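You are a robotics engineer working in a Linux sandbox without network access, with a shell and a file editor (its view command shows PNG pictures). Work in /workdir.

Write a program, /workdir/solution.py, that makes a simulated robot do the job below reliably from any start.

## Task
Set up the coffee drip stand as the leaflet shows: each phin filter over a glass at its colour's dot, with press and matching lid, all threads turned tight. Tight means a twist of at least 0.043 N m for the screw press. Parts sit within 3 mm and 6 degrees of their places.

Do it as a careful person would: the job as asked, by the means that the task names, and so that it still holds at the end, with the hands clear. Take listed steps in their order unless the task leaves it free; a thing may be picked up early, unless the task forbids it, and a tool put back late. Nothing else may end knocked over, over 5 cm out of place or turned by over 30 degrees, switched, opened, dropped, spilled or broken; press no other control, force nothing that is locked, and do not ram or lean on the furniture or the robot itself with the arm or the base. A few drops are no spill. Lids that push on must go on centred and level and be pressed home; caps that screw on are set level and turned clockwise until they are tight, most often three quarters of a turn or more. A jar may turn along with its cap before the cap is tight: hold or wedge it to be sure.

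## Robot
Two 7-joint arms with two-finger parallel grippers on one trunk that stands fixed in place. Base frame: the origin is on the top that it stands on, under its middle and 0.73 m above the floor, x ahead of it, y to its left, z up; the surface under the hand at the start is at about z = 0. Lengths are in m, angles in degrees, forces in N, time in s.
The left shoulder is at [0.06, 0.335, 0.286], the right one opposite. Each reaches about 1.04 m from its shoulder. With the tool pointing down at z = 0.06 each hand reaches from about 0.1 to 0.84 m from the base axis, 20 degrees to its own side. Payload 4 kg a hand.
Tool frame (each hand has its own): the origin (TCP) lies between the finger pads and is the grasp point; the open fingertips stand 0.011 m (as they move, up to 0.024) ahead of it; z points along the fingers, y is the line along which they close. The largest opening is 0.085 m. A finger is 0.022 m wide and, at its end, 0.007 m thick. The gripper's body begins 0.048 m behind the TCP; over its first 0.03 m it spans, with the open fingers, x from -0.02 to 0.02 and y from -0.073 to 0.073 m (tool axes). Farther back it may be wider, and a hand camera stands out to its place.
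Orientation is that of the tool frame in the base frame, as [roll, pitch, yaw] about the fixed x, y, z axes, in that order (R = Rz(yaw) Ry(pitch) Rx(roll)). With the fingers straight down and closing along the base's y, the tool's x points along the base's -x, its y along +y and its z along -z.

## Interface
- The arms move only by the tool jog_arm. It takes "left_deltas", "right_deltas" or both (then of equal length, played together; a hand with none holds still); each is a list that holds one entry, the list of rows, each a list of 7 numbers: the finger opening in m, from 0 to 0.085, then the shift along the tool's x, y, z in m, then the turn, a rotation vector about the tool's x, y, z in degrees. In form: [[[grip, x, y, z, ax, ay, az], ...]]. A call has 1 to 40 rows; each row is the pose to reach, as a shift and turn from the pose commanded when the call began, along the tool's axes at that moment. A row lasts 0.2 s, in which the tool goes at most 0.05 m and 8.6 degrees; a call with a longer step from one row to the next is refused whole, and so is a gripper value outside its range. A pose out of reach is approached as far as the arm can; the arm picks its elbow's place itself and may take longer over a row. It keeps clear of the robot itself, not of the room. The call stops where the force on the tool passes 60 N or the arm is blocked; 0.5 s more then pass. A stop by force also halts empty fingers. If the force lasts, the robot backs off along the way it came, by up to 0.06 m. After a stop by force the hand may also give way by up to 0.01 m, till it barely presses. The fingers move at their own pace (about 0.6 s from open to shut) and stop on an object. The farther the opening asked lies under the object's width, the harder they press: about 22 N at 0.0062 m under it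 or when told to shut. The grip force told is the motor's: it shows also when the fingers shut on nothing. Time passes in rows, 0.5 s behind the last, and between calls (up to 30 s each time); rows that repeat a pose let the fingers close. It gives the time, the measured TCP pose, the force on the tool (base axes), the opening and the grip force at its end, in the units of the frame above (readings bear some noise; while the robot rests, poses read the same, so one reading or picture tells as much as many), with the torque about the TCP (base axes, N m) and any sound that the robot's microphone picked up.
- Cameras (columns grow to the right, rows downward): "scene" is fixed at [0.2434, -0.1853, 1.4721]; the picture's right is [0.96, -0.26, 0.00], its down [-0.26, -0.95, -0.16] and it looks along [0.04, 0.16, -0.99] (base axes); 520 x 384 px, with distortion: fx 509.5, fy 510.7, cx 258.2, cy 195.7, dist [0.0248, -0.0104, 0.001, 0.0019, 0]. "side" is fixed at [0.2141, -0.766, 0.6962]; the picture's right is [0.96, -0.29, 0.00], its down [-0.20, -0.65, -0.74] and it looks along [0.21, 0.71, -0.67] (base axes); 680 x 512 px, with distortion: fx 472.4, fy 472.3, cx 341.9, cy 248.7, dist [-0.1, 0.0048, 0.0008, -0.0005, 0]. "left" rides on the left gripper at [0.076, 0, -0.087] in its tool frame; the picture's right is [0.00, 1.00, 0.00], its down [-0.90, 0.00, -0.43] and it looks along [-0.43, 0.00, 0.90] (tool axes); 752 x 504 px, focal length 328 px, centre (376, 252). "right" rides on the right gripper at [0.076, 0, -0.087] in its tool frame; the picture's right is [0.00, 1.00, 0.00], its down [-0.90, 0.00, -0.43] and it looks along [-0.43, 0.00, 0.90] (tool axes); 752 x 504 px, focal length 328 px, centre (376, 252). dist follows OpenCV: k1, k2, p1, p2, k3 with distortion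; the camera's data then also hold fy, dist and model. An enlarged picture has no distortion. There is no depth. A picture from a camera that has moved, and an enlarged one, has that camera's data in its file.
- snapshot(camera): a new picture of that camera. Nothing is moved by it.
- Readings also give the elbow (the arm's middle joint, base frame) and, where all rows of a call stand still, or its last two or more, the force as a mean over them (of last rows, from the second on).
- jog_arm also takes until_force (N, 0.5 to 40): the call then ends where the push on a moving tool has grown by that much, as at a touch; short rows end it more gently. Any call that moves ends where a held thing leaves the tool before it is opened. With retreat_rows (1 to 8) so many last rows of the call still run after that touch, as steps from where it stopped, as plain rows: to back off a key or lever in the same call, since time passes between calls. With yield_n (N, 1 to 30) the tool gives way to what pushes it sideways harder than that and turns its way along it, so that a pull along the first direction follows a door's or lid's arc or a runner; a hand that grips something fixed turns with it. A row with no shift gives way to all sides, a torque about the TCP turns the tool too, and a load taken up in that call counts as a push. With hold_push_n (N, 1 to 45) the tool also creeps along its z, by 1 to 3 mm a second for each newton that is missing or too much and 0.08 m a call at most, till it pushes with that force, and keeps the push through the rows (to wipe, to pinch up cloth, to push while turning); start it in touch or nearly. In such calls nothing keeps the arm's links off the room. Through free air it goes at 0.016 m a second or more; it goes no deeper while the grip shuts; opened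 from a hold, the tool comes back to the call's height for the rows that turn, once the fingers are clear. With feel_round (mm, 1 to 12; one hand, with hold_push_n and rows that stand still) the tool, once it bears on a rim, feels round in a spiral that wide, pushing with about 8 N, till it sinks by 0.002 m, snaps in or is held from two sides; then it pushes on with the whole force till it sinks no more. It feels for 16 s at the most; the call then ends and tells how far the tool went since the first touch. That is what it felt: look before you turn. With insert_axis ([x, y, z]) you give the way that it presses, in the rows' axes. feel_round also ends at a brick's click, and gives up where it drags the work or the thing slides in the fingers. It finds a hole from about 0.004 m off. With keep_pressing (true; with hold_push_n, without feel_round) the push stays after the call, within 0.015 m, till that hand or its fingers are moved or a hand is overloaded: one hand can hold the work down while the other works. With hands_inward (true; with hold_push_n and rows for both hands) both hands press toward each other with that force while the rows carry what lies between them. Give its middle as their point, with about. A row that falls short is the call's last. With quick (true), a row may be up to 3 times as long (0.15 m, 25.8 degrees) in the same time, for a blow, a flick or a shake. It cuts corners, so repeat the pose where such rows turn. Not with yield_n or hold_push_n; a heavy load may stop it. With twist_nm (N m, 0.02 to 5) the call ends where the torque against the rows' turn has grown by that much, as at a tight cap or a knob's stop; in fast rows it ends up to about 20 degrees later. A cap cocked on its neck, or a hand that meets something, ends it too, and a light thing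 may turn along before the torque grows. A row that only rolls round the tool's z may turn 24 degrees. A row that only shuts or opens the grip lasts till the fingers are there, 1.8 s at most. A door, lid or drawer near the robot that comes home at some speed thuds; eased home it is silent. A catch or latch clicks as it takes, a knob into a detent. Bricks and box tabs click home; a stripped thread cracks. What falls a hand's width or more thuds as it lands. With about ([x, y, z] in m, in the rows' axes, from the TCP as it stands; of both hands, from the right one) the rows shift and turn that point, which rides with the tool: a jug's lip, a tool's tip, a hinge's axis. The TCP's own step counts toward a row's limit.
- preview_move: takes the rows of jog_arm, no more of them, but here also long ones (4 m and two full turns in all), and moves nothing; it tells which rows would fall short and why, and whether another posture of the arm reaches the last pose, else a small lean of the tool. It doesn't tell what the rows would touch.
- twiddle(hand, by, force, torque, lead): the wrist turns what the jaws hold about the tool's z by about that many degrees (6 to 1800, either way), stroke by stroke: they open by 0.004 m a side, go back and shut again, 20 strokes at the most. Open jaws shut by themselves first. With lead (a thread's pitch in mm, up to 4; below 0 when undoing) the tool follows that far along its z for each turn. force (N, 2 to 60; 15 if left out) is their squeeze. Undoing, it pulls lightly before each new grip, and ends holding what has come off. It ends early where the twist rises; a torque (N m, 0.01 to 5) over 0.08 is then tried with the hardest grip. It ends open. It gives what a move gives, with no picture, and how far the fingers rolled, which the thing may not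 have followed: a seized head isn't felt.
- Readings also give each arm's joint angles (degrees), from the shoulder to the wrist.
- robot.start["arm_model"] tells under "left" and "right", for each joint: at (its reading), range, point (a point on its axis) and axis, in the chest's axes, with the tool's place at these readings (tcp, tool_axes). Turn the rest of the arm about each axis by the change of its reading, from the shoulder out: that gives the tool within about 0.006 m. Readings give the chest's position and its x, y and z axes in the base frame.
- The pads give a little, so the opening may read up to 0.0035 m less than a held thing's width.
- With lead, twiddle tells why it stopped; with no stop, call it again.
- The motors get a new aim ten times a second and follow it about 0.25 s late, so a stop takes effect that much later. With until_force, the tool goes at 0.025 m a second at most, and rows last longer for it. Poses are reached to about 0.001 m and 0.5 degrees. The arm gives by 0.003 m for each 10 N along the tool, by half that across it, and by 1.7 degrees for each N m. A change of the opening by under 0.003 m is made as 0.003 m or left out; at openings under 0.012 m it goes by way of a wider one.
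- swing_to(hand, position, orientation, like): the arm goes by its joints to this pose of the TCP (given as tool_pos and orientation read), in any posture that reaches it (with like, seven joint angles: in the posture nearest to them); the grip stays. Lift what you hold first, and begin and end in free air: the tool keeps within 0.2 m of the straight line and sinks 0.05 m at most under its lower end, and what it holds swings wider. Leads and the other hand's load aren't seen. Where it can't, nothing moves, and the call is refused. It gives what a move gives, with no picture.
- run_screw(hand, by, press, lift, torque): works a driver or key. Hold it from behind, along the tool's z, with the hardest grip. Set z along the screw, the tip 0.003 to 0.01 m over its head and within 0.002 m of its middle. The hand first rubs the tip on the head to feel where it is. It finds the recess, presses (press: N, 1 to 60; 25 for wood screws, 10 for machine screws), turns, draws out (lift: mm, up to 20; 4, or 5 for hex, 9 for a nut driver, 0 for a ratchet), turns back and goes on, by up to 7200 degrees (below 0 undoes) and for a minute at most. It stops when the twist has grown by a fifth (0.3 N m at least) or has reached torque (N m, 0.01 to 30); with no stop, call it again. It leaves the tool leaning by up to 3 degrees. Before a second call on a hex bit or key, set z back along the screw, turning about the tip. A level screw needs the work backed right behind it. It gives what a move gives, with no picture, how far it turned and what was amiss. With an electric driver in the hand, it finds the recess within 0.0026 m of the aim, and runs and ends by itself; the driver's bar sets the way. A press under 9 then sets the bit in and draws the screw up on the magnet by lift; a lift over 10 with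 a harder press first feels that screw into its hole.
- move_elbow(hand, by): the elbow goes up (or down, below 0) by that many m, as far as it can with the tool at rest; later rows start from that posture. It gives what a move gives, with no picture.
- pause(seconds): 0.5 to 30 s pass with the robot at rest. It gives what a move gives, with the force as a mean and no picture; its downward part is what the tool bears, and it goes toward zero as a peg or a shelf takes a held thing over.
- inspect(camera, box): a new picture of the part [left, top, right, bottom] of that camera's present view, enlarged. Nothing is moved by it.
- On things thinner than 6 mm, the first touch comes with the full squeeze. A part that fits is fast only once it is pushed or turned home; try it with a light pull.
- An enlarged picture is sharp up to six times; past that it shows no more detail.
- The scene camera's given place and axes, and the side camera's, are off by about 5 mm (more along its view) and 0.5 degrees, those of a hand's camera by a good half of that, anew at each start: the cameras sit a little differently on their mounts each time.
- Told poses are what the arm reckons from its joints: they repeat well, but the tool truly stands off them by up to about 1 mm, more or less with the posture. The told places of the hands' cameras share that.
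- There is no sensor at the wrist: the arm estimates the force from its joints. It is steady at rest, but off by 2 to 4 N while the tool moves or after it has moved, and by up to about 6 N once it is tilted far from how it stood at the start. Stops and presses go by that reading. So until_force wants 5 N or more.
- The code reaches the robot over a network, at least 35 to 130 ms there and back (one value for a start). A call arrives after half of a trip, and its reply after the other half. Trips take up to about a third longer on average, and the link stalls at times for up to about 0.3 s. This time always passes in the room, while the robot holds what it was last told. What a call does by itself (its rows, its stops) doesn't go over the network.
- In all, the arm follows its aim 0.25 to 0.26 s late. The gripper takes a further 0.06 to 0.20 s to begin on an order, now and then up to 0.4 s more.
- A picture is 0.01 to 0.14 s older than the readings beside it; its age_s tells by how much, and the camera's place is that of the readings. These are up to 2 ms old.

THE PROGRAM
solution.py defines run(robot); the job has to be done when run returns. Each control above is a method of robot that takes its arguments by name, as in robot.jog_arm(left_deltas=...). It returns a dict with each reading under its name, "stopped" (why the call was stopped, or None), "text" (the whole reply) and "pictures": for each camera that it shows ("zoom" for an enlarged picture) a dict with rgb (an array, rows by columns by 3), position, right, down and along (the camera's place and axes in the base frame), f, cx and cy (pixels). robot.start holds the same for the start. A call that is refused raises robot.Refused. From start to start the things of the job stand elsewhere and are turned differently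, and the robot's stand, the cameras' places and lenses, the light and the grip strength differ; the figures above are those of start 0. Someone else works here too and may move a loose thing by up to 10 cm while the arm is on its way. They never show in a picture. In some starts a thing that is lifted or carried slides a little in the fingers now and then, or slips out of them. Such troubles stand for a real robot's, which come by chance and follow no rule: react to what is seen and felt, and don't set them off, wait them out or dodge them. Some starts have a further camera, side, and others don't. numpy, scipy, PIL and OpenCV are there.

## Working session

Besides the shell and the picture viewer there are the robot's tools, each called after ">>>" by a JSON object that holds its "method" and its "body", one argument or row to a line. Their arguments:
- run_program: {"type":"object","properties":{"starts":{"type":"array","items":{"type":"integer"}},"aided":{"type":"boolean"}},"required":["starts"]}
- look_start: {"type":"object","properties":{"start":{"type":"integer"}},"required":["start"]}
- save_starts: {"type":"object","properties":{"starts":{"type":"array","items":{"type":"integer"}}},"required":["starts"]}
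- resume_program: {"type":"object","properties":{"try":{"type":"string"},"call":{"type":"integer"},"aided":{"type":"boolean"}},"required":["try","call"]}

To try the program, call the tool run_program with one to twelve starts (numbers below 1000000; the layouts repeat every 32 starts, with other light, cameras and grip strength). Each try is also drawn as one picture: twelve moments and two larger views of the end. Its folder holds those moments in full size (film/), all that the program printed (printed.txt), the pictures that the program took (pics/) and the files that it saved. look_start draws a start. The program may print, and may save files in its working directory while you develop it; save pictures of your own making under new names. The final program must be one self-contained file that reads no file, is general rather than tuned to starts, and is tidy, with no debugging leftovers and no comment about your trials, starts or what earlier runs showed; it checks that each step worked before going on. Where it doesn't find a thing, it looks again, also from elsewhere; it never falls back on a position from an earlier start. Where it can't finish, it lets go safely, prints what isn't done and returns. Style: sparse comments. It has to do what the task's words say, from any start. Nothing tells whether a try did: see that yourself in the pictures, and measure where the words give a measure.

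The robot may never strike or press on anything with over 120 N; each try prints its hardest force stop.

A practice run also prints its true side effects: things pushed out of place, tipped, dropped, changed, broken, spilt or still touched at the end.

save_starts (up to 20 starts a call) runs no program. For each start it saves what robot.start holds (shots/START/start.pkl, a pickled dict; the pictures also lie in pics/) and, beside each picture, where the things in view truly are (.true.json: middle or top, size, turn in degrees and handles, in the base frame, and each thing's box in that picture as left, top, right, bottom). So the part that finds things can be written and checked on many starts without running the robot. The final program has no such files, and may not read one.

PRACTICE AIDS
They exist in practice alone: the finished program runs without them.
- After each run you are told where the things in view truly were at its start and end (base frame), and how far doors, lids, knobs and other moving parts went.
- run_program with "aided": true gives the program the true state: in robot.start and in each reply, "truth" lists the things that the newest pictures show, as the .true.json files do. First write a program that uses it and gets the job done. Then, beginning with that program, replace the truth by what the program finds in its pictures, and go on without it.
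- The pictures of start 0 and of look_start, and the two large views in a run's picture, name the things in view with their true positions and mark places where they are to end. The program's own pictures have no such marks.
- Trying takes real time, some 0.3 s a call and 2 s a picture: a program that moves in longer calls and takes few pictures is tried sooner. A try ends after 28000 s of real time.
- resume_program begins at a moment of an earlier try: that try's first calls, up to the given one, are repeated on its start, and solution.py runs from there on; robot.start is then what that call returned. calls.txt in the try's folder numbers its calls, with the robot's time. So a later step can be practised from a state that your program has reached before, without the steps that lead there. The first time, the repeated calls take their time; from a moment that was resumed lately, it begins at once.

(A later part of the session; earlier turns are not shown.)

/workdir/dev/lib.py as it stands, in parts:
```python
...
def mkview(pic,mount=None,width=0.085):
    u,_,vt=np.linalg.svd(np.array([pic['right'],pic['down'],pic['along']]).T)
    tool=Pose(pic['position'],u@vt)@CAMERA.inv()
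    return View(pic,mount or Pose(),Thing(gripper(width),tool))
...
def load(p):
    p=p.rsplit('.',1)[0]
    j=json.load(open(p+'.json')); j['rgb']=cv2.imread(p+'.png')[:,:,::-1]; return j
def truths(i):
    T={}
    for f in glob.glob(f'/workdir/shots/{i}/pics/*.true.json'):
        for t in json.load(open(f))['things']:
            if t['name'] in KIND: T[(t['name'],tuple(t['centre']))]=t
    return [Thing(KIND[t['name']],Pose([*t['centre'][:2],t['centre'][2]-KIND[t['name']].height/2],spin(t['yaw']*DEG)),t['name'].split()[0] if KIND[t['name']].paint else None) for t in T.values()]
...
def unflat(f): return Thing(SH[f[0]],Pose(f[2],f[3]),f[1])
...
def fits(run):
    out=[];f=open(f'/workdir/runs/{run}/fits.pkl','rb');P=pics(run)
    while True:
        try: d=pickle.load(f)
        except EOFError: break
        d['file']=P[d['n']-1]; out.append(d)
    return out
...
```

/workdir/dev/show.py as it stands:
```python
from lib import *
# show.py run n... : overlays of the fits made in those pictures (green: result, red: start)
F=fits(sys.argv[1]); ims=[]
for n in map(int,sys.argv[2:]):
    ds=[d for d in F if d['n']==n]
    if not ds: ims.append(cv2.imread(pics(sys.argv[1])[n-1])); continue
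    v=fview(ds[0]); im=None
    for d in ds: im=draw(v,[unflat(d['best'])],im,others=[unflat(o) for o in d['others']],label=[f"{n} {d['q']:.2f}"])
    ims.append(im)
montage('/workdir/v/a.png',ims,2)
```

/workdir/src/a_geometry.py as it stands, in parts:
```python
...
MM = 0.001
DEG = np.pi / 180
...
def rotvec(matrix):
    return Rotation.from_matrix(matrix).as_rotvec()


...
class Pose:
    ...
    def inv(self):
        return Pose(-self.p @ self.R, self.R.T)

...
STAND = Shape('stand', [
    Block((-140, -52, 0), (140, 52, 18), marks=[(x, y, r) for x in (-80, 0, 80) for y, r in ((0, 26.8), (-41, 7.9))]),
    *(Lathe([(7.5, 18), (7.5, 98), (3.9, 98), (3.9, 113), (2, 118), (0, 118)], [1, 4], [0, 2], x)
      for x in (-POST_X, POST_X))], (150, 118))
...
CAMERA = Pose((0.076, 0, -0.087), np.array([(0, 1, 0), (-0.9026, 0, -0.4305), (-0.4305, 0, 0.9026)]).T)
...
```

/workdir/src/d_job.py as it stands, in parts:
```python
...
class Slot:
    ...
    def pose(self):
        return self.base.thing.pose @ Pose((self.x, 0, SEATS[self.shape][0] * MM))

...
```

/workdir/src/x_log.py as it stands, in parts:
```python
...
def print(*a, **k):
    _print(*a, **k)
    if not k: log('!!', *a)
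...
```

```bash
cd /workdir; grep -n -A22 "lid at the gold" runs/018_start40/log.txt | head -40; echo; grep -B8 -A14 "refit 29 glass" runs/018_start35/log.txt; echo;  grep -B8 -A14 "refit 41 gold" runs/017_start18/log.txt; sed -n 1,5p runs/018_start40/calls.txt | cut -c1-300
```

```text
139:385 ===== lid at the gold dot
140-385 plan gold lid ['1.6 left 0', '2.1 left 8']
141-392   refit 68 gold lid 0.96 [ 0.02 -0.2   0.95] [-0.83  0.16  0.  ]
142-396   refit 69 gold lid 0.91 [ 0.1  -0.15  0.35] [-0.06 -0.13 -0.  ]
143-397   shut 0.0137 [1.46 0.01 1.69] [-26.   33.1  -3.3 117.5   3.8  29.1   4.6]
144-401   refit 70 gold lid 0.75 [ 0.5  -0.92 -6.52] [-0.38 -0.6   0.01]
145-401   refit 70 gold phin 0.91 [1.78 0.38 0.  ] [-0.  0.  0.]
146-402 STOP stopped in row 3 (left hand): the held thing left the tool; the commanded pose is now the measured one 0.0 [0.29 0.17 0.27] None
147:402 !! Trouble with the lid at the gold dot: the gold lid slipped out of the fingers.
148-403 !! While recovering: the gold lid slipped out of the fingers.
149:404 ===== lid at the gold dot
150-409 survey left 0.29152829694942994 0.17558500347388994 ['red lid 0.77 [197 483   2] 0', 'blue lid 0.84 [305 482   4] 1']
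151-417 survey left 0.34 0.31 ['blue lid 0.84 [305 482   4] 1', 'red lid 0.77 [198 483   3] 2']
152-431 survey right 0.34 -0.31 ['blue lid 0.84 [305 482   4] 1', 'red lid 0.77 [198 483   3] 2']
153-446 survey left 0.33 0.12 ['red lid 0.77 [198 483   3] 2', 'blue lid 0.82 [304 484   2] 1']
154-458 survey right 0.33 -0.12 ['red lid 0.77 [198 483   3] 2', 'blue lid 0.82 [304 484   2] 1']
155-470 survey left 0.47 0.22 ['blue lid 0.82 [304 484   2] 1', 'red lid 0.73 [198 482   4] 3']
156-482 survey right 0.47 -0.22 ['blue lid 0.82 [304 484   2] 1', 'red lid 0.73 [198 482   4] 3']
157-494 survey left 0.24 0.2 ['blue lid 0.82 [304 484   2] 1', 'red lid 0.73 [198 482   4] 3']
158-505 survey right 0.24 -0.2 ['blue lid 0.82 [304 484   2] 1', 'red lid 0.73 [198 482   4] 3']
159-516 survey left 0.34 0.47 ['blue lid 0.99 [305 482   2] 1', 'red lid 0.82 [198 483   2] 1']
160-527 survey right 0.34 -0.47 ['blue lid 0.99 [305 482   2] 1', 'red lid 0.82 [198 483   2] 1']
161:527 !! Trouble with the lid at the gold dot: no lid at the gold dot was found.
162:530 ===== lid at the gold dot
163-541 survey left 0.34 0.31 ['blue lid 0.99 [305 482   2] 1', 'red lid 0.75 [198 483   3] 2']
164-553 survey right 0.34 -0.31 ['blue lid 0.99 [305 482   2] 1', 'red lid 0.75 [198 483   3] 2']
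165-566 survey left 0.33 0.12 ['red lid 0.75 [198 483   3] 2', 'blue lid 0.82 [304 484   2] 1']
166-578 survey right 0.33 -0.12 ['red lid 0.75 [198 483   3] 2', 'blue lid 0.82 [304 484   2] 1']
167-589 survey left 0.47 0.22 ['blue lid 0.82 [304 484   2] 1', 'red lid 0.75 [198 482   3] 3']
168-600 survey right 0.47 -0.22 ['blue lid 0.82 [304 484   2] 1', 'red lid 0.75 [198 482   3] 3']
169-612 survey left 0.24 0.2 ['blue lid 0.82 [304 484   2] 1', 'red lid 0.75 [198 482   3] 3']
170-623 survey right 0.24 -0.2 ['blue lid 0.82 [304 484   2] 1', 'red lid 0.75 [198 482   3] 3']
171-634 survey left 0.34 0.47 ['blue lid 1.00 [305 483   2] 1', 'red lid 0.80 [198 483   3] 1']
172-645 survey right 0.34 -0.47 ['blue lid 1.00 [305 483   2] 1', 'red lid 0.80 [198 483   3] 1']
173:645 !! Trouble with the lid at the gold dot: no lid at the gold dot was found.
174:648 ===== lid at the gold dot
175-658 survey left 0.34 0.31 ['blue lid 1.00 [305 483   2] 1', 'red lid 0.76 [198 483   3] 2']
176-670 survey right 0.34 -0.31 ['blue lid 1.00 [305 483   2] 1', 'red lid 0.76 [198 483   3] 2']
177-683 survey left 0.33 0.12 ['red lid 0.76 [198 483   3] 2', 'blue lid 0.83 [304 484   1] 1']
178-694 survey right 0.33 -0.12 ['red lid 0.76 [198 483   3] 2', 'blue lid 0.83 [304 484   1] 1']

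145   refit 26 stand 0.76 [ 0.08 -0.11  0.  ] [ 0. -0. -0.]
145   refit 26 glass 0.92 [ 0.11 -0.18 -0.35] [ 0.3  -0.44  0.  ]
145   sits [-0.21 -0.01 -0.18] 0.2755329692278387
145 ===== glass at the blue dot
145 plan glass ['0.9 right 8', '1.6 right 15']
148   refit 27 glass 0.87 [-0.88  0.4   0.51] [0.42 0.   0.  ]
154   refit 28 glass 0.88 [-0.19  0.14 -0.04] [0.03 0.07 0.  ]
156   shut 0.0572 [-0.01  0.64  0.18] [ 41.7  30.6  21.9 124.8 -16.5  35.6  22.2]
159   refit 29 glass 0.85 [  0.74  -1.15 -25.72] [-1.58 -1.    0.  ]
159   refit 29 stand 0.86 [ 0.01  0.4  -0.  ] [-0. -0. -0.]
166   refit 30 glass 0.85 [-0.27 -0.15 -0.14] [-0.16  0.02 -0.  ]
166   refit 30 stand 0.72 [-0.27 -0.12  0.  ] [-0. -0. -0.]
172   down True [-0.1  -0.43  0.18] [0.  1.4 1. ] [ 79.8  34.5  11.  103.  -15.1  50.  -19.1]
174   refit 31 stand 0.78 [ 0.24  0.1  -0.  ] [-0. -0. -0.]
174   refit 31 glass 0.93 [ 0.38 -0.11 -0.46] [ 0.21 -0.41  0.  ]
174   sits [ 0.03  0.39 -0.27] 0.4335209013264848
174 ===== shelf
174 plan shelf ['0.3 right 0', '1.1 right 8']
178   refit 32 shelf 0.91 [-1.21  1.07  0.1 ] [-0.69 -0.23  0.09]
182   refit 33 shelf 0.90 [-0.08 -0.28  0.15] [-0.19  0.17  0.03]
184   shut 0.056 [-0.71 -0.07 -0.51] [  0.6  33.3  27.1 136.2 -48.7  21.2  77.3]
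188   refit 34 shelf 0.91 [-0.14  0.98  0.35] [0.07 0.57 0.01]
188   refit 34 stand 0.64 [ 1.09 -0.3   0.  ] [-0.   -0.   -0.08]

200   refit 38 stand 0.72 [ 0.9   0.21 -0.01] [-0.   -0.   -0.23]
200   refit 38 shelf 0.98 [ 0.06 -0.08 -1.02] [ 0.71 -0.52 -0.05]
200   sits [-1.01 -0.99 -1.57] 0.13075711375628588
200 ===== phin at the gold dot
200 plan gold phin ['0.0 left 0', '0.8 left 8']
210   refit 39 gold phin 0.83 [0.19 0.48 0.95] [ 0.16 -0.95  0.  ]
216   refit 40 gold phin 0.83 [-0.32 -0.29 -0.21] [ 0.   -0.11  0.  ]
218   shut 0.0547 [ 0.12 -0.18  0.  ] [-13.9  24.6  -9.7 141.6  14.6  14.8  -9.1]
222   refit 41 gold phin 0.90 [ -0.5   -0.02 -29.26] [0.18 0.35 0.  ]
222   refit 41 shelf 0.95 [-1.18 -0.61 -0.  ] [-0.   -0.    0.09]
224   refit 42 gold phin 0.87 [ 0.06 -0.03 -0.14] [-0.17  0.01 -0.  ]
224   refit 42 shelf 0.85 [ 0.1  0.2 -0. ] [-0.    0.    0.23]
229   down True [ 0.36  0.38 -1.63] [-0.5 -0.4  2.7] [  0.9  -6.7 -56.1 137.1  -7.8  47.1  19.9]
231   refit 43 shelf 0.57 [ 0.53 -0.41 -0.  ] [-0.   -0.    0.02]
231   refit 43 gold phin 0.93 [ 0.63 -0.55  0.71] [-0.02 -0.36  0.  ]
231   sits [ 0.67  0.27 -0.93] 0.15426781179238477
231 ===== phin at the red dot
231 plan red phin ['0.0 left 0', '0.8 left 8']
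235   refit 44 red phin 0.83 [-0.58  0.51  1.44] [ 1.32  0.42 -0.  ]
239   refit 45 red phin 0.83 [-0.09  0.03 -0.  ] [ 0.02 -0.11  0.  ]
241   shut 0.0547 [ 0.64 -0.2   0.1 ] [-14.5  32.4  -9.9 120.5  11.4  27.9 -18.8]
244   refit 46 red phin 0.89 [-0.15 -0.4  -0.45] [ 0.14 -0.01 -0.  ]
244   refit 46 shelf 0.99 [ 0.23 -0.13 -0.  ] [ 0.  0. -0.]
1 1.0 s jog_arm
2 8.8 s swing_to
3 9.8 s jog_arm
4 17.1 s swing_to
5 19.7 s jog_arm
```

```bash
cd /workdir; grep -E "shelf|down|stand" runs/018_start36/log.txt | sed -n 12,70p
```

```text
172   refit 31 stand 0.54 [-0.43 -0.32  0.01] [ 0.  0. -0.]
179   refit 32 stand 0.46 [ 0.96 -0.04 -0.01] [ 0.  0. -0.]
182   down True [-0.15  0.02  2.11] [-0.6  1.8  2.1] [56.7 46.8 -4.  81.1  5.  53.1 -9.2]
184   refit 33 stand 0.57 [-0.15  0.28 -0.  ] [0. 0. 0.]
184 ===== shelf
184 plan shelf ['0.9 right 8', '1.6 right 15']
188   refit 34 shelf 0.91 [ 0.2  -1.32 -0.76] [-1.78 -0.48 -0.01]
194   refit 35 shelf 0.91 [ 0.04  0.1  -0.2 ] [-0.15  0.15  0.04]
201   refit 36 shelf 0.92 [ 2.36 -0.34  0.29] [-0.18 -0.07  0.  ]
201   refit 36 stand 0.69 [ 0.97  0.68 -0.02] [-0.   -0.01 -0.24]
206   refit 37 shelf 0.92 [1.37 0.11 0.32] [ 0.06 -0.07  0.03]
206   refit 37 stand 0.33 [ 0.06 -0.54  0.01] [0.   0.   0.06]
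212   down True [-0.24  0.03 18.92] [-0.4  1.1  1.2] [ 61.7  38.5   3.   84.8  -4.6  65.2 -19.4]
213   refit 38 shelf 0.94 [-0.24  0.1  -0.58] [ 0.24 -0.32 -0.01]
213   refit 38 stand 0.27 [-0.11 -0.53  0.01] [0.   0.   0.05]
219   down True [ 0.2   0.64 18.85] [0.6 2.  1.7] [ 61.6  38.7   2.8  84.2  -4.5  65.8 -19.5]
220   refit 39 shelf 0.93 [0.09 0.2  0.41] [ 0.25 -0.32 -0.04]
220   refit 39 stand 0.32 [ 0.52 -0.28  0.  ] [0.   0.   0.06]
226   down True [-0.22  0.65 19.29] [0.3 2.7 1.4] [ 60.9  39.    2.3  83.8  -4.8  66.4 -19. ]
227 !! Trouble with the shelf: the shelf does not go into its place.
242 ===== shelf
242 plan shelf ['1.1 right 8', '1.7 right 15']
244   refit 40 shelf 0.90 [ 0.49  0.47 -0.29] [ 0.08 -0.41  0.06]
249   refit 41 shelf 0.90 [0.2  0.04 0.26] [0.01 0.12 0.02]
256   refit 42 shelf 0.95 [ 1.23 -0.99 -0.32] [-0.15 -0.01  0.1 ]
256   refit 42 stand 0.67 [-0.25 -0.42  0.01] [-0.   -0.   -0.06]
262   refit 43 shelf 0.91 [ 1.68 -0.14  0.45] [ 0.01 -0.05  0.  ]
262   refit 43 stand 0.29 [ 0.42 -0.17  0.  ] [0.   0.   0.04]
268   down True [-0.36 -0.89 15.97] [-0.4  1.2  3.2] [ 63.5  38.8   6.6  85.1  -7.6  65.5 -16.4]
269   refit 44 shelf 0.94 [0.   0.02 0.05] [ 0.67 -0.86 -0.03]
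269   refit 44 stand 0.29 [ 0.13 -0.16  0.  ] [0.   0.   0.08]
274   down True [-0.17 -0.51 17.85] [1.5 0.6 1.4] [ 63.1  38.9   6.3  84.5  -7.6  66.2 -16.7]
276   refit 45 shelf 0.93 [0.43 0.1  0.28] [ 0.23 -0.27 -0.06]
276   refit 45 stand 0.30 [ 1.08 -0.18 -0.  ] [0.   0.   0.04]
282   down True [-0.43 -0.4  17.24] [2.  0.9 3.1] [ 63.1  39.2   6.   84.2  -7.3  66.5 -16.7]
282 !! Trouble with the shelf: the shelf does not go into its place.
299 ===== shelf
299 plan shelf ['1.1 right 8', '1.7 right 15']
301   refit 46 shelf 0.90 [ 0.53  0.42 -0.55] [-0.2  -0.24 -0.01]
304   refit 47 shelf 0.90 [ 0.09 -0.2  -0.25] [0.07 0.06 0.05]
312   refit 48 shelf 0.95 [ 1.21 -1.05  0.69] [-0.36 -0.17  0.05]
312   refit 48 stand 0.69 [-0.07  0.16 -0.  ] [-0. -0. -0.]
317   refit 49 shelf 0.90 [ 1.24 -0.38 -0.59] [ 0.13 -0.29  0.02]
317   refit 49 stand 0.29 [ 0.96 -0.16 -0.  ] [0.   0.   0.03]
322   down True [ 0.38  0.35 18.52] [0.  0.1 1.6] [ 66.4  38.6  11.1  84.9  -9.9  65.9 -15.1]
324   refit 50 shelf 0.94 [0.24 0.28 0.57] [ 0.35 -0.51 -0.03]
324   refit 50 stand 0.30 [ 0.33 -0.27  0.  ] [0.   0.   0.08]
330   down True [-0.97 -0.09 17.71] [1.5 1.1 3.7] [ 65.7  38.9  10.4  84.8 -10.2  66.2 -14.8]
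331   refit 51 shelf 0.93 [ 0.15  0.14 -0.23] [ 0.04 -0.    0.05]
331   refit 51 stand 0.37 [ 2.22  0.04 -0.02] [0.   0.   0.01]
337   down True [-0.22 -0.26 16.69] [0.9 1.7 2.8] [ 65.5  38.8  10.   85.   -9.8  65.9 -14.6]
338 !! Trouble with the shelf: the shelf does not go into its place.
353 ===== shelf
353 plan shelf ['1.2 right 8', '1.7 right 15']
354   refit 52 shelf 0.89 [ 0.57  0.57 -0.22] [ 0.09 -0.32 -0.01]
360   refit 53 shelf 0.90 [-0.04 -0.24  0.19] [-0.09  0.15  0.03]
366   refit 54 shelf 0.95 [ 1.49 -1.01 -6.07] [-0.23  0.09  0.02]
366   refit 54 stand 0.66 [ 0.06  0.21 -0.  ] [-0.   -0.   -0.01]
372   refit 55 shelf 0.90 [1.13 0.15 0.22] [ 0.11 -0.03 -0.02]
```

```bash
cd /workdir/dev; cat > t15.py <<'E'
from lib import *
run=sys.argv[1]
for d in fits(run):
    if d['thing'][0]=='shelf' and int(sys.argv[2])<=d['n']<=int(sys.argv[3]):
        tool=Pose(*d['tool']);cam=Pose(*d['cam']);b=unflat(d['best']).pose;a=unflat(d['thing']).pose
        h=tool.inv()@b;h0=tool.inv()@a
        print(d['n'],'%.2f'%d['q'],'start',h0.p/MM,'held',h.p/MM,rotvec(h.R@FL)/DEG if 0 else rotvec(h.R@np.diag([-1.,1,-1]) if h.R[0,0]<0 else h.R@np.diag([1.,-1,-1]))/DEG,'tool',tool.p/MM)
E
python3 t15.py 018_start36 30 60; python3 show.py 018_start36 36 37 42 43
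```

```text
34 0.91 start [12.44  1.85 77.48] held [12.69  3.2  78.17] [-1.69  8.64 -0.29] tool [ 296.3 -339.6   92.5]
35 0.91 start [ 0.91 -0.27 21.23] held [ 0.98 -0.37 21.42] [0.18 7.79 0.03] tool [ 299.1 -340.2   34.4]
36 0.92 start [ 0.97 -0.33 21.32] held [-0.77  1.33 21.31] [0.13 7.61 0.02] tool [305.8  90.4 178.9]
37 0.92 start [-0.77  1.33 21.31] held [ 0.32  2.09 20.82] [ 0.13  7.7  -0.01] tool [288.9  93.3 152.6]
38 0.94 start [ 0.32  2.09 20.82] held [ 0.28  1.85 21.42] [ 0.12  8.1  -0.  ] tool [288.7  93.4 153.6]
39 0.93 start [ 0.28  1.85 21.42] held [ 0.41  1.75 20.98] [0.12 8.5  0.04] tool [288.7  93.1 152.9]
40 0.90 start [10.43 -0.59 76.6 ] held [10.98 -1.03 76.8 ] [0.18 8.82 0.07] tool [ 299.1 -339.5   90.6]
41 0.90 start [ 1.94  0.22 20.91] held [ 2.1   0.19 20.62] [-0.2   8.1   0.02] tool [ 299.1 -338.3   34. ]
42 0.95 start [ 1.87  0.41 20.75] held [ 0.4   0.78 21.3 ] [-0.23  7.87 -0.1 ] tool [306.4  90.4 178.7]
43 0.91 start [ 0.4   0.78 21.3 ] held [ 1.56  1.91 20.66] [-0.25  7.92 -0.1 ] tool [289.   91.6 152.8]
44 0.94 start [ 1.56  1.91 20.66] held [ 1.57  1.89 20.61] [-0.24  9.01 -0.06] tool [288.   92.2 153.5]
45 0.93 start [ 1.57  1.89 20.61] held [ 1.91  2.09 20.27] [-0.22  9.37 -0.  ] tool [287.1  92.1 151.5]
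46 0.90 start [11.84 -0.41 76.51] held [12.47 -0.79 76.97] [-0.03  9.    0.16] tool [ 297.9 -338.7   91.2]
47 0.90 start [ 1.52  0.17 21.47] held [ 1.64  0.37 21.71] [-0.07  7.94  0.  ] tool [ 299.5 -337.5   34.7]
48 0.95 start [ 1.49  0.57 21.73] held [-0.16  0.89 21.28] [ 0.01  7.46 -0.06] tool [304.9  91.5 178. ]
49 0.90 start [-0.16  0.89 21.28] held [ 0.66  1.94 21.77] [-0.07  7.77 -0.07] tool [290.   92.5 153.6]
50 0.94 start [ 0.66  1.94 21.77] held [ 0.93  1.87 21.15] [-0.09  8.39 -0.03] tool [288.   93.2 153.6]
51 0.93 start [ 0.93  1.87 21.15] held [ 1.17  1.84 21.34] [-0.07  8.41 -0.08] tool [287.6  92.9 153. ]
52 0.89 start [10.54  0.05 76.77] held [11.17 -0.48 76.9 ] [0.02 8.94 0.02] tool [ 299.8 -337.8   90.7]
53 0.90 start [ 0.78  0.56 20.68] held [ 0.7  0.8 20.5] [-0.07  7.69  0.  ] tool [ 300.8 -336.4   33.6]
54 0.95 start [ 0.51  0.79 20.82] held [-0.31  1.29 27.08] [ 0.14  7.46 -0.04] tool [305.8  90.8 179.2]
55 0.90 start [-0.31  1.29 27.08] held [ 0.63  1.86 26.72] [ 0.21  7.56 -0.02] tool [290.4  93.5 158.7]
56 0.94 start [ 0.63  1.86 26.72] held [ 0.41  1.7  27.02] [ 0.18  8.32 -0.02] tool [288.2  93.2 158.2]
57 0.93 start [ 0.41  1.7  27.02] held [ 0.65  1.43 26.82] [ 0.19  8.97 -0.03] tool [289.5  93.2 159.6]
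```

View /workdir/v/a.png

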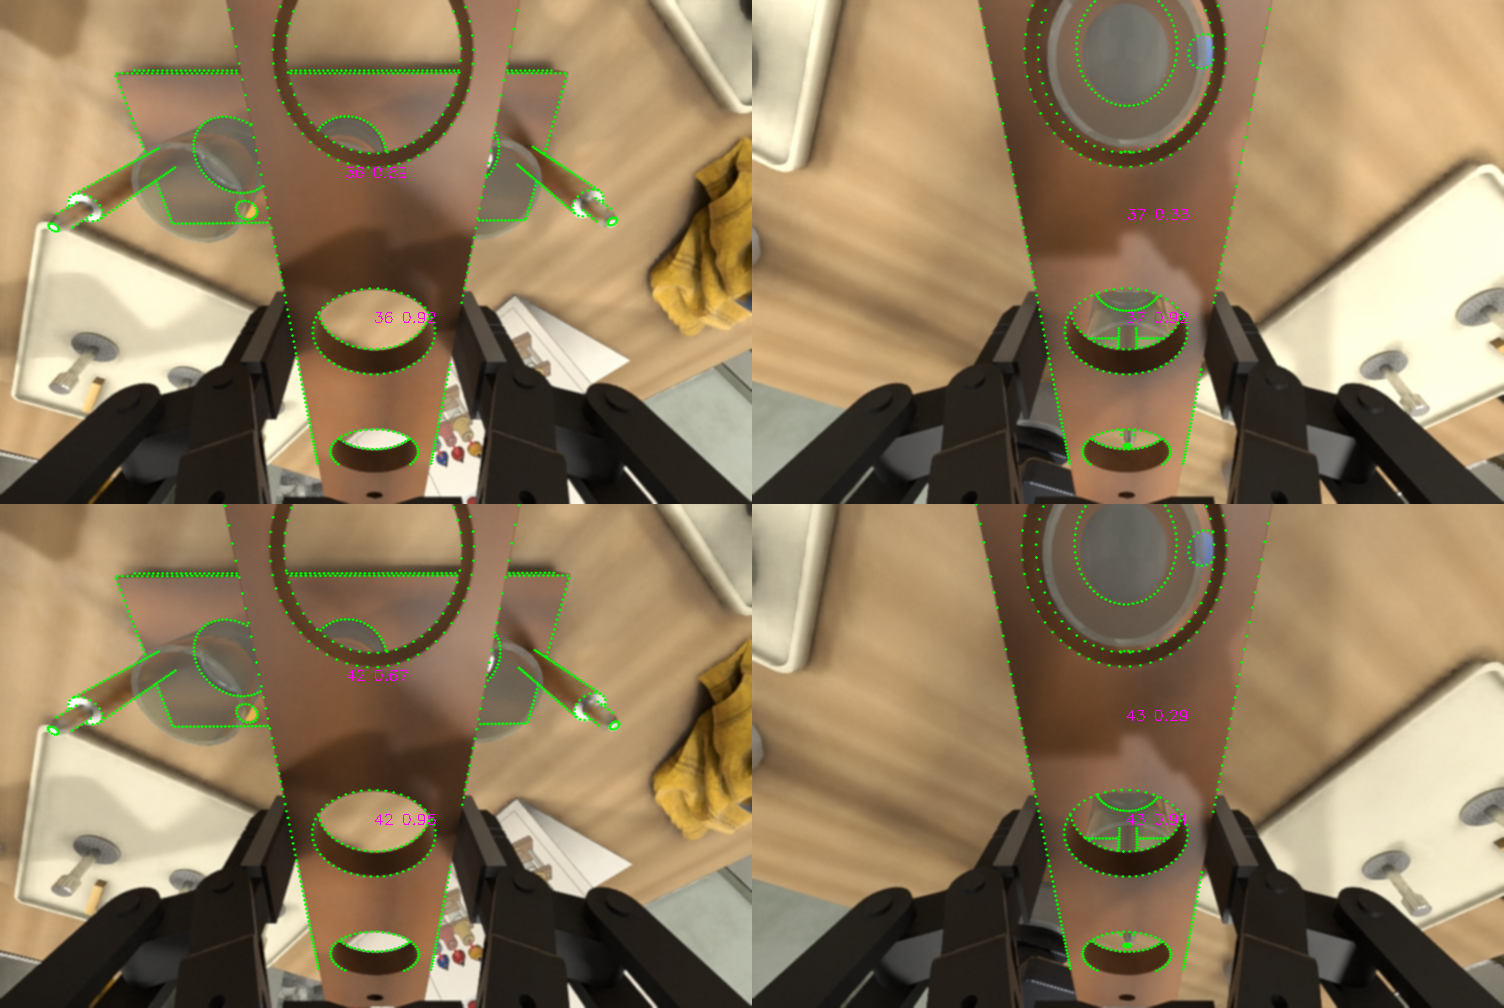

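```bash
cd /workdir/dev; cat > t16.py <<'E'
from lib import *
run=sys.argv[1]; seen=set()
for d in fits(run):
    if d['n'] in seen or not int(sys.argv[2])<=d['n']<=int(sys.argv[3]): continue
    seen.add(d['n'])
    j=load(d['file']); v=mkview(j)
    tool=Pose(*d['tool']); r=tool.inv()@v.told@CAMERA.inv()
    print(d['n'],d['file'].split('/')[-1],r.p/MM,rotvec(r.R)/DEG,j.get('age_s'))
print({k:v for k,v in j.items() if k!='rgb'})
E
python3 t16.py 018_start36 26 46; grep -n "snapshot\|inspect" ../runs/018_start36/calls.txt | head -3; python3 -c "
import pickle;d=pickle.load(open('/workdir/shots/0/start.pkl','rb'));print(d.keys())"
```

```text
26 094_right.png [-0.21  0.64  0.64] [-0.05 -0.01  0.01] 0.029
27 097_right.png [-0.17  0.52  0.85] [0.   0.03 0.02] 0.044
28 106_zoom.png [0.1  0.64 0.69] [ 0.04 -0.09  0.08] 0.047
29 109_zoom.png [0.41 0.6  0.44] [-0.08  0.06 -0.03] 0.053
30 115_zoom.png [0.12 1.2  0.43] [0.01 0.03 0.03] 0.027
31 119_right.png [-0.03  0.81  0.37] [-0.03 -0.02  0.07] 0.04
32 122_right.png [0.27 0.92 0.23] [-0.05 -0.02  0.04] 0.045
33 128_zoom.png [0.56 0.89 0.17] [-0.01 -0.02  0.02] 0.037
34 130_right.png [0.91 0.93 0.14] [-0.04  0.1   0.03] 0.048
35 137_right.png [1.02 0.46 0.55] [-0.01  0.01 -0.01] 0.03
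36 140_right.png [-0.69  0.32  0.49] [-0.03  0.01  0.06] 0.035
37 144_right.png [0.23 1.03 0.16] [-0.03  0.08  0.02] 0.053
38 152_right.png [0.19 0.79 0.78] [-0.05  0.    0.01] 0.051
39 161_right.png [0.31 0.68 0.37] [-0.08  0.03  0.07] 0.046
40 178_right.png [0.43 0.61 0.21] [0.01 0.05 0.05] 0.043
41 184_right.png [0.92 0.27 0.35] [0.02 0.05 0.06] 0.039
42 188_right.png [-0.78 -0.23  0.93] [0.08 0.03 0.05] 0.023
43 191_right.png [0.19 0.84 0.49] [0.04 0.06 0.05] 0.031
44 199_right.png [0.15 0.82 0.51] [0.   0.06 0.01] 0.039
45 208_right.png [0.47 1.01 0.2 ] [0.   0.11 0.04] 0.024
46 224_right.png [1.14 0.47 0.24] [0.01 0.09 0.08] 0.044
{'position': [0.3876, -0.3349, 0.1648], 'right': [0.0503, -0.9987, -0.0034], 'down': [-0.8228, -0.0434, 0.5666], 'along': [-0.566, -0.0258, -0.824], 'f': 328.3, 'cx': 376.0, 'cy': 252.0, 'age_s': 0.044}
4:4 18.5 s snapshot
6:6 21.7 s snapshot
10:10 30.6 s snapshot
dict_keys(['stopped', 'text', 't', 'left_tool_pos', 'left_orientation', 'left_force', 'left_torque', 'left_gripper_width', 'left_grasp_force', 'left_joint angles', 'left_elbow', 'right_tool_pos', 'right_orientation', 'right_force', 'right_torque', 'right_gripper_width', 'right_grasp_force', 'right_joint angles', 'right_elbow', 'chest position', 'chest axes', 'pictures', 'arm_model'])
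```

```bash
cd /workdir/dev; cat > t17.py <<'E'
from lib import *
for run in sys.argv[1:]:
  for side in ('right','left'):
    seen=set();A=[];b=[];info=[]
    for d in fits(run):
        if d['n'] in seen or side not in d['file'].split('/')[-1]: continue
        seen.add(d['n'])
        v=mkview(load(d['file'])); tool=Pose(*d['tool'])
        off=(v.told.p-(tool@CAMERA).p)/MM
        A.append(np.c_[tool.R,np.eye(3)][:2]);b.append(off[:2]);info.append((d['n'],tool.p,np.arctan2(tool.R[1,0],tool.R[0,0])/DEG,off))
    if len(A)<3: continue
    A=np.vstack(A)[:,[0,1,3,4]];b=np.concatenate(b);x=np.linalg.lstsq(A,b,rcond=None)[0]
    print(run,side,'tool xy, base xy',x,'rms',np.std(b-A@x).round(2), 'z',np.mean([i[3][2] for i in info]).round(2),np.std([i[3][2] for i in info]).round(2))
    if len(sys.argv)==2:
        for i in info: print(*i)
E
python3 t17.py 018_start36;python3 t17.py 018_start3{4,5,7,9} 018_start4{0,1}; python3 - <<'E'
import pickle,sys
sys.path.insert(0,'/workdir/dev')
from lib import *
for i in range(6):
    d=pickle.load(open(f'/workdir/shots/{i}/start.pkl','rb'))
    for s in ('left','right'):
        tool=Pose(d[s+'_tool_pos'],Rotation.from_euler('xyz',d[s+'_orientation'],degrees=True).as_matrix())
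        v=mkview(d['pictures'][s]); r=tool.inv()@v.told
        print(i,s,r.p/MM,rotvec(r.R@CAMERA.R.T)/DEG)
E
```

```text
018_start36 right tool xy, base xy [ 0.18  0.    0.58 -0.56] rms 0.21 z -0.44 0.2
21 [0.21 0.   0.22] 68.2 [ 0.82 -0.47 -0.48]
22 [0.22 0.04 0.09] 68.60000000000001 [ 0.91 -0.55 -0.43]
26 [0.27 0.05 0.22] 67.69999999999999 [ 0.42 -0.5  -0.61]
27 [0.29 0.09 0.09] 68.0 [ 0.39 -0.54 -0.75]
31 [0.33 0.11 0.22] 53.300000000000004 [ 0.69 -0.51 -0.4 ]
32 [0.35 0.14 0.09] 53.2 [ 0.9  -0.29 -0.25]
34 [ 0.3  -0.34  0.09] 2.800000000000001 [ 0.78 -0.88 -0.15]
35 [ 0.3  -0.34  0.03] 3.0 [ 0.95 -0.37 -0.68]
36 [0.31 0.09 0.18] 127.79999999999998 [ 0.75 -0.4  -0.35]
37 [0.29 0.09 0.15] 37.6 [ 0.7  -0.75 -0.05]
38 [0.29 0.09 0.15] 37.60000000000001 [ 0.5  -0.55 -0.79]
39 [0.29 0.09 0.15] 38.1 [ 0.57 -0.39 -0.37]
40 [ 0.3  -0.34  0.09] 3.0 [ 0.37 -0.68 -0.19]
41 [ 0.3  -0.34  0.03] 3.0 [ 0.82 -0.33 -0.41]
42 [0.31 0.09 0.18] 127.69999999999999 [ 0.55 -0.78 -0.75]
43 [0.29 0.09 0.15] 37.29999999999999 [ 0.61 -0.75 -0.42]
44 [0.29 0.09 0.15] 37.699999999999996 [ 0.51 -0.66 -0.43]
45 [0.29 0.09 0.15] 37.800000000000004 [ 0.89 -0.66 -0.11]
46 [ 0.3  -0.34  0.09] 3.0 [ 1.   -0.54 -0.28]
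47 [ 0.3  -0.34  0.03] 2.9000000000000004 [ 0.99 -0.37 -0.72]
48 [0.3  0.09 0.18] 127.9 [ 0.23 -0.2  -0.4 ]
49 [0.29 0.09 0.15] 37.6 [ 0.4  -0.73 -0.75]
50 [0.29 0.09 0.15] 37.7 [ 0.7  -0.45 -0.34]
51 [0.29 0.09 0.15] 37.7 [ 0.8  -0.32 -0.52]
52 [ 0.3  -0.34  0.09] 3.1 [ 0.83 -0.54 -0.54]
53 [ 0.3  -0.34  0.03] 3.0999999999999996 [ 0.97 -0.46 -0.33]
54 [0.31 0.09 0.18] 127.6 [ 0.29  0.12 -0.41]
55 [0.29 0.09 0.16] 37.800000000000004 [ 0.9  -0.19 -0.2 ]
56 [0.29 0.09 0.16] 37.4 [ 0.69 -0.35 -0.64]
57 [0.29 0.09 0.16] 37.4 [ 0.58  0.04 -0.51]
018_start34 right tool xy, base xy [ 0.13 -0.03  0.81  0.65] rms 0.19 z -0.44 0.14
018_start34 left tool xy, base xy [ 0.27  0.09 -0.26  0.29] rms 0.14 z -0.21 0.16
018_start35 right tool xy, base xy [ 0.26 -0.06  0.05  1.23] rms 0.19 z -0.53 0.21
018_start35 left tool xy, base xy [ 0.52 -0.43 -0.81 -0.23] rms 0.19 z -0.08 0.29
018_start37 right tool xy, base xy [ 0.29  0.13  1.31 -0.08] rms 0.23 z -0.55 0.12
018_start37 left tool xy, base xy [ 0.57 -0.32 -0.41  0.56] rms 0.16 z -0.16 0.21
018_start39 right tool xy, base xy [ 0.29  0.16  0.53 -0.78] rms 0.14 z -0.5 0.24
018_start39 left tool xy, base xy [-2.86 13.85 13.55  5.12] rms 0.13 z -0.19 0.2
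018_start40 right tool xy, base xy [ 0.31  0.06 -0.97 -0.26] rms 0.2 z -0.59 0.15
018_start40 left tool xy, base xy [ 0.69 -0.14 -0.19 -0.08] rms 0.15 z -0.22 0.13
018_start41 right tool xy, base xy [-0.01 -0.1   1.29 -0.14] rms 0.14 z -0.58 0.22
018_start41 left tool xy, base xy [-0.11 -0.03  0.3   0.19] rms 0.18 z -0.1 0.21
0 left [ 76.1    0.13 -87.  ] [-0.06 -0.01 -0.03]
0 right [ 76.4  -0.6 -86.4] [-0.08  0.01  0.03]
1 left [ 76.5    0.07 -87.  ] [-0.02 -0.05 -0.03]
1 right [ 75.6   0.3 -86.3] [-0.06 -0.03  0.04]
2 left [ 76.5   0.4 -86.8] [-0.02 -0.03  0.07]
2 right [ 75.95   0.62 -86.07] [-0.02 -0.09 -0.01]
3 left [ 75.95   0.3  -86.93] [-0.05  0.06 -0.09]
3 right [ 75.9   -1.03 -86.6 ] [-0.07  0.03 -0.1 ]
4 left [ 76.2  -0.6 -86.9] [ 0.    0.1  -0.09]
4 right [ 77.9   0.1 -86.3] [ 0.06  0.06 -0.03]
5 left [ 76.5   -0.13 -87.2 ] [ 0.    0.05 -0.04]
5 right [ 76.85   0.65 -86.63] [0.01 0.07 0.03]
```

```bash
cd /workdir/dev; cat > t18.py <<'E'
from lib import *
run=sys.argv[1]; L=int(run.split('start')[1])%32
T=[t for t in truths(L) if t.shape is STAND][0]
print('true',T.pose.p/MM,rotvec(T.pose.R)/DEG)
for d in fits(run):
    if d['thing'][0] in('stand','shelf') and d['n']<=int(sys.argv[2]):
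        b=unflat(d['best']).pose; r=T.pose.inv()@b
        print(d['n'],d['thing'][0],'%.2f'%d['q'],r.p/MM,rotvec(r.R)/DEG)
E
python3 t18.py 018_start36 46; ls ../runs/018_start36/film; grep -h -A8 '"drip stand"' ../shots/4/pics/000_scene.true.json | head -30
```

```text
true [286.  88.  -0.] [ 0.  0. 38.]
21 stand 0.77 [-0.3  -0.9  -0.68] [-0.68  1.04  0.06]
22 stand 0.59 [ 0.14 -1.3  -0.68] [-0.68  1.04  0.06]
23 stand 0.50 [ 0.24 -0.84 -0.69] [-0.68  1.04  0.06]
26 stand 0.75 [-0.53 -1.07 -0.67] [-0.68  1.04  0.06]
27 stand 0.61 [-0.11 -1.45 -0.68] [-0.68  1.04  0.06]
28 stand 0.58 [-0.22 -1.36 -0.68] [-0.68  1.04  0.06]
31 stand 0.54 [-0.76 -1.34 -0.67] [-0.68  1.04  0.06]
32 stand 0.46 [-0.03 -1.96 -0.67] [-0.68  1.04  0.06]
33 stand 0.57 [-0.7  -1.03 -0.67] [-0.68  1.04  0.06]
34 shelf 0.91 [-254.83 -344.09   13.25] [ -0.06  -0.42 144.92]
35 shelf 0.91 [-254.74 -344.04   13.05] [  0.19  -0.3  144.95]
36 shelf 0.92 [ 18.61 -14.25 157.96] [ -0.41  -1.14 -90.14]
36 stand 0.69 [ 0.49 -1.1  -0.69] [-0.68  1.04 -0.19]
37 shelf 0.92 [  2.74   0.03 131.99] [  1.41   1.03 179.71]
37 stand 0.33 [ 0.21 -1.56 -0.68] [-0.68  1.04 -0.13]
38 shelf 0.94 [  2.41   0.54 132.42] [  1.26   0.74 179.68]
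38 stand 0.27 [ 0.08 -1.45 -0.68] [-0.68  1.04 -0.14]
39 shelf 0.93 [  2.29   0.34 132.16] [  -1.25   -0.9  -179.83]
39 stand 0.32 [ 0.73 -1.63 -0.69] [-0.68  1.04 -0.13]
40 shelf 0.90 [-253.05 -343.39   13.03] [ -0.01  -0.38 144.9 ]
41 shelf 0.90 [-252.87 -343.48   13.29] [  0.14  -0.45 144.92]
42 shelf 0.95 [ 18.46 -13.53 157.59] [ -0.25  -1.21 -90.13]
42 stand 0.67 [ 0.03 -1.27 -0.68] [-0.68  1.04 -0.25]
43 shelf 0.91 [  2.72  -1.08 132.18] [  2.32   1.13 179.47]
43 stand 0.29 [ 0.26 -1.67 -0.68] [-0.68  1.04 -0.2 ]
44 shelf 0.94 [  2.4    0.05 132.92] [  0.3    0.98 179.84]
44 stand 0.29 [ 0.03 -1.48 -0.68] [-0.68  1.04 -0.17]
45 shelf 0.93 [  1.64   0.3  131.23] [  1.47   1.12 179.9 ]
45 stand 0.30 [ 0.77 -2.09 -0.69] [-0.68  1.04 -0.21]
46 shelf 0.90 [-252.6  -342.78   13.23] [  0.06  -0.24 144.81]
00_0s.png
01_22s.png
02_45s.png
03_68s.png
04_106s.png
05_128s.png
06_161s.png
07_194s.png
08_240s.png
09_288s.png
10_361s.png
11_414s.png
{"time_s": 0.0, "things": [{"name": "drip stand", "centre": [0.286, 0.088, 0.059], "size": [0.28, 0.104, 0.118], "yaw": 38.0, "tilt": 0, "foot_top_z": [0.0, 0.118], "box": [262, 132, 309, 254]}, {"name": "filter shelf", "centre": [0.296, -0.339, 0.021], "size": [0.28, 0.056, 0.012], "yaw": 3.0, "tilt": 0, "foot_top_z": [0.015, 0.027], "box": [98, 65, 173, 166]}, {"name": "drip glass", "centre": [0.187, -0.166, 0.042], "size": [0.058, 0.058, 0.072], "yaw": -87.0, "tilt": 0, "foot_top_z": [0.006, 0.078], "box": [215, 106, 226, 124]}, {"name": "gold phin", "centre": [0.322, 0.335, 0.037], "size": [0.074, 0.074, 0.062], "yaw": -89.0, "tilt": 0, "foot_top_z": [0.006, 0.068], "box": [345, 243, 378, 274]}, {"name": "gold phin lid", "centre": [0.426, 0.468, 0.025], "size": [0.063, 0.061, 0.037], "yaw": -89.0, "tilt": 0, "foot_top_z": [0.006,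 0.043], "box": [376, 312, 403, 340]}, {"name": "drip glass", "centre": [0.287, -0.161, 0.042], "size": [0.058, 0.058, 0.072], "yaw": -87.0, "tilt": 0, "foot_top_z": [0.006, 0.078], "box": [181, 127, 198, 157]}, {"name": "red phin", "centre": [0.428, 0.338, 0.037], "size": [0.074, 0.074, 0.062], "yaw": -89.0, "tilt": 0, "foot_top_z": [0.006, 0.068], "box": [325, 281, 357, 313]}, {"name": "red phin lid", "centre": [0.212, 0.463, 0.025], "size": [0.063, 0.061, 0.037], "yaw": -89.0, "tilt": 0, "foot_top_z": [0.006, 0.043], "box": [415, 234, 442, 260]}, {"name": "drip glass", "centre": [0.387, -0.156, 0.042], "size": [0.058, 0.058, 0.072], "yaw": -87.0, "tilt": 0, "foot_top_z": [0.006, 0.078], "box": [160, 162, 188, 190]}, {"name": "blue phin", "centre": [0.215, 0.333, 0.037], "size": [0.074, 0.074, 0.062], "yaw": -89.0, "tilt": 0, "foot_top_z": [0.006, 0.068], "box": [366, 206, 398, 235]}, {"name": "blue phin lid", "centre": [0.319, 0.465, 0.025], "size": [0.063, 0.061, 0.037], "yaw": -89.0, "tilt": 0, "foot_top_z": [0.006, 0.043], "box": [395, 273, 423, 299]}, {"name": "screw press", "centre": [0.192, -0.253, 0.032], "size": [0.046, 0.046, 0.052], "yaw": -87.0, "tilt": 0, "foot_top_z": [0.006, 0.058], "box": [179, 89, 193, 109]}, {"name": "screw press", "centre": [0.292, -0.248, 0.032], "size": [0.046, 0.046, 0.052], "yaw": -87.0, "tilt": 0, "foot_top_z": [0.006, 0.058], "box": [159, 122, 177, 140]}, {"name": "screw press", "centre": [0.391, -0.243, 0.032], "size": [0.046, 0.046, 0.052], "yaw": -87.0, "tilt": 0, "foot_top_z": [0.006, 0.058], "box": [139, 156, 158, 174]}, {"name": "table chilli sauce bottle flip cap", "centre": [0.38, 0.749, 0.177], "handles": [[0.386, 0.733, 0.178]], "moves": "turns", "axis": [-0.94, -0.34, 0.0], "pivot": [0.375, 0.765, 0.172], "now": -0.0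, "shut_open": [0.0, 150.0]}, {"name": "table chilli sauce bottle", "centre": [0.38, 0.75, 0.091], "size": [0.05, 0.05, 0.162], "yaw": 20.0, "tilt": 0, "foot_top_z": [0.01, 0.172]}]}
```

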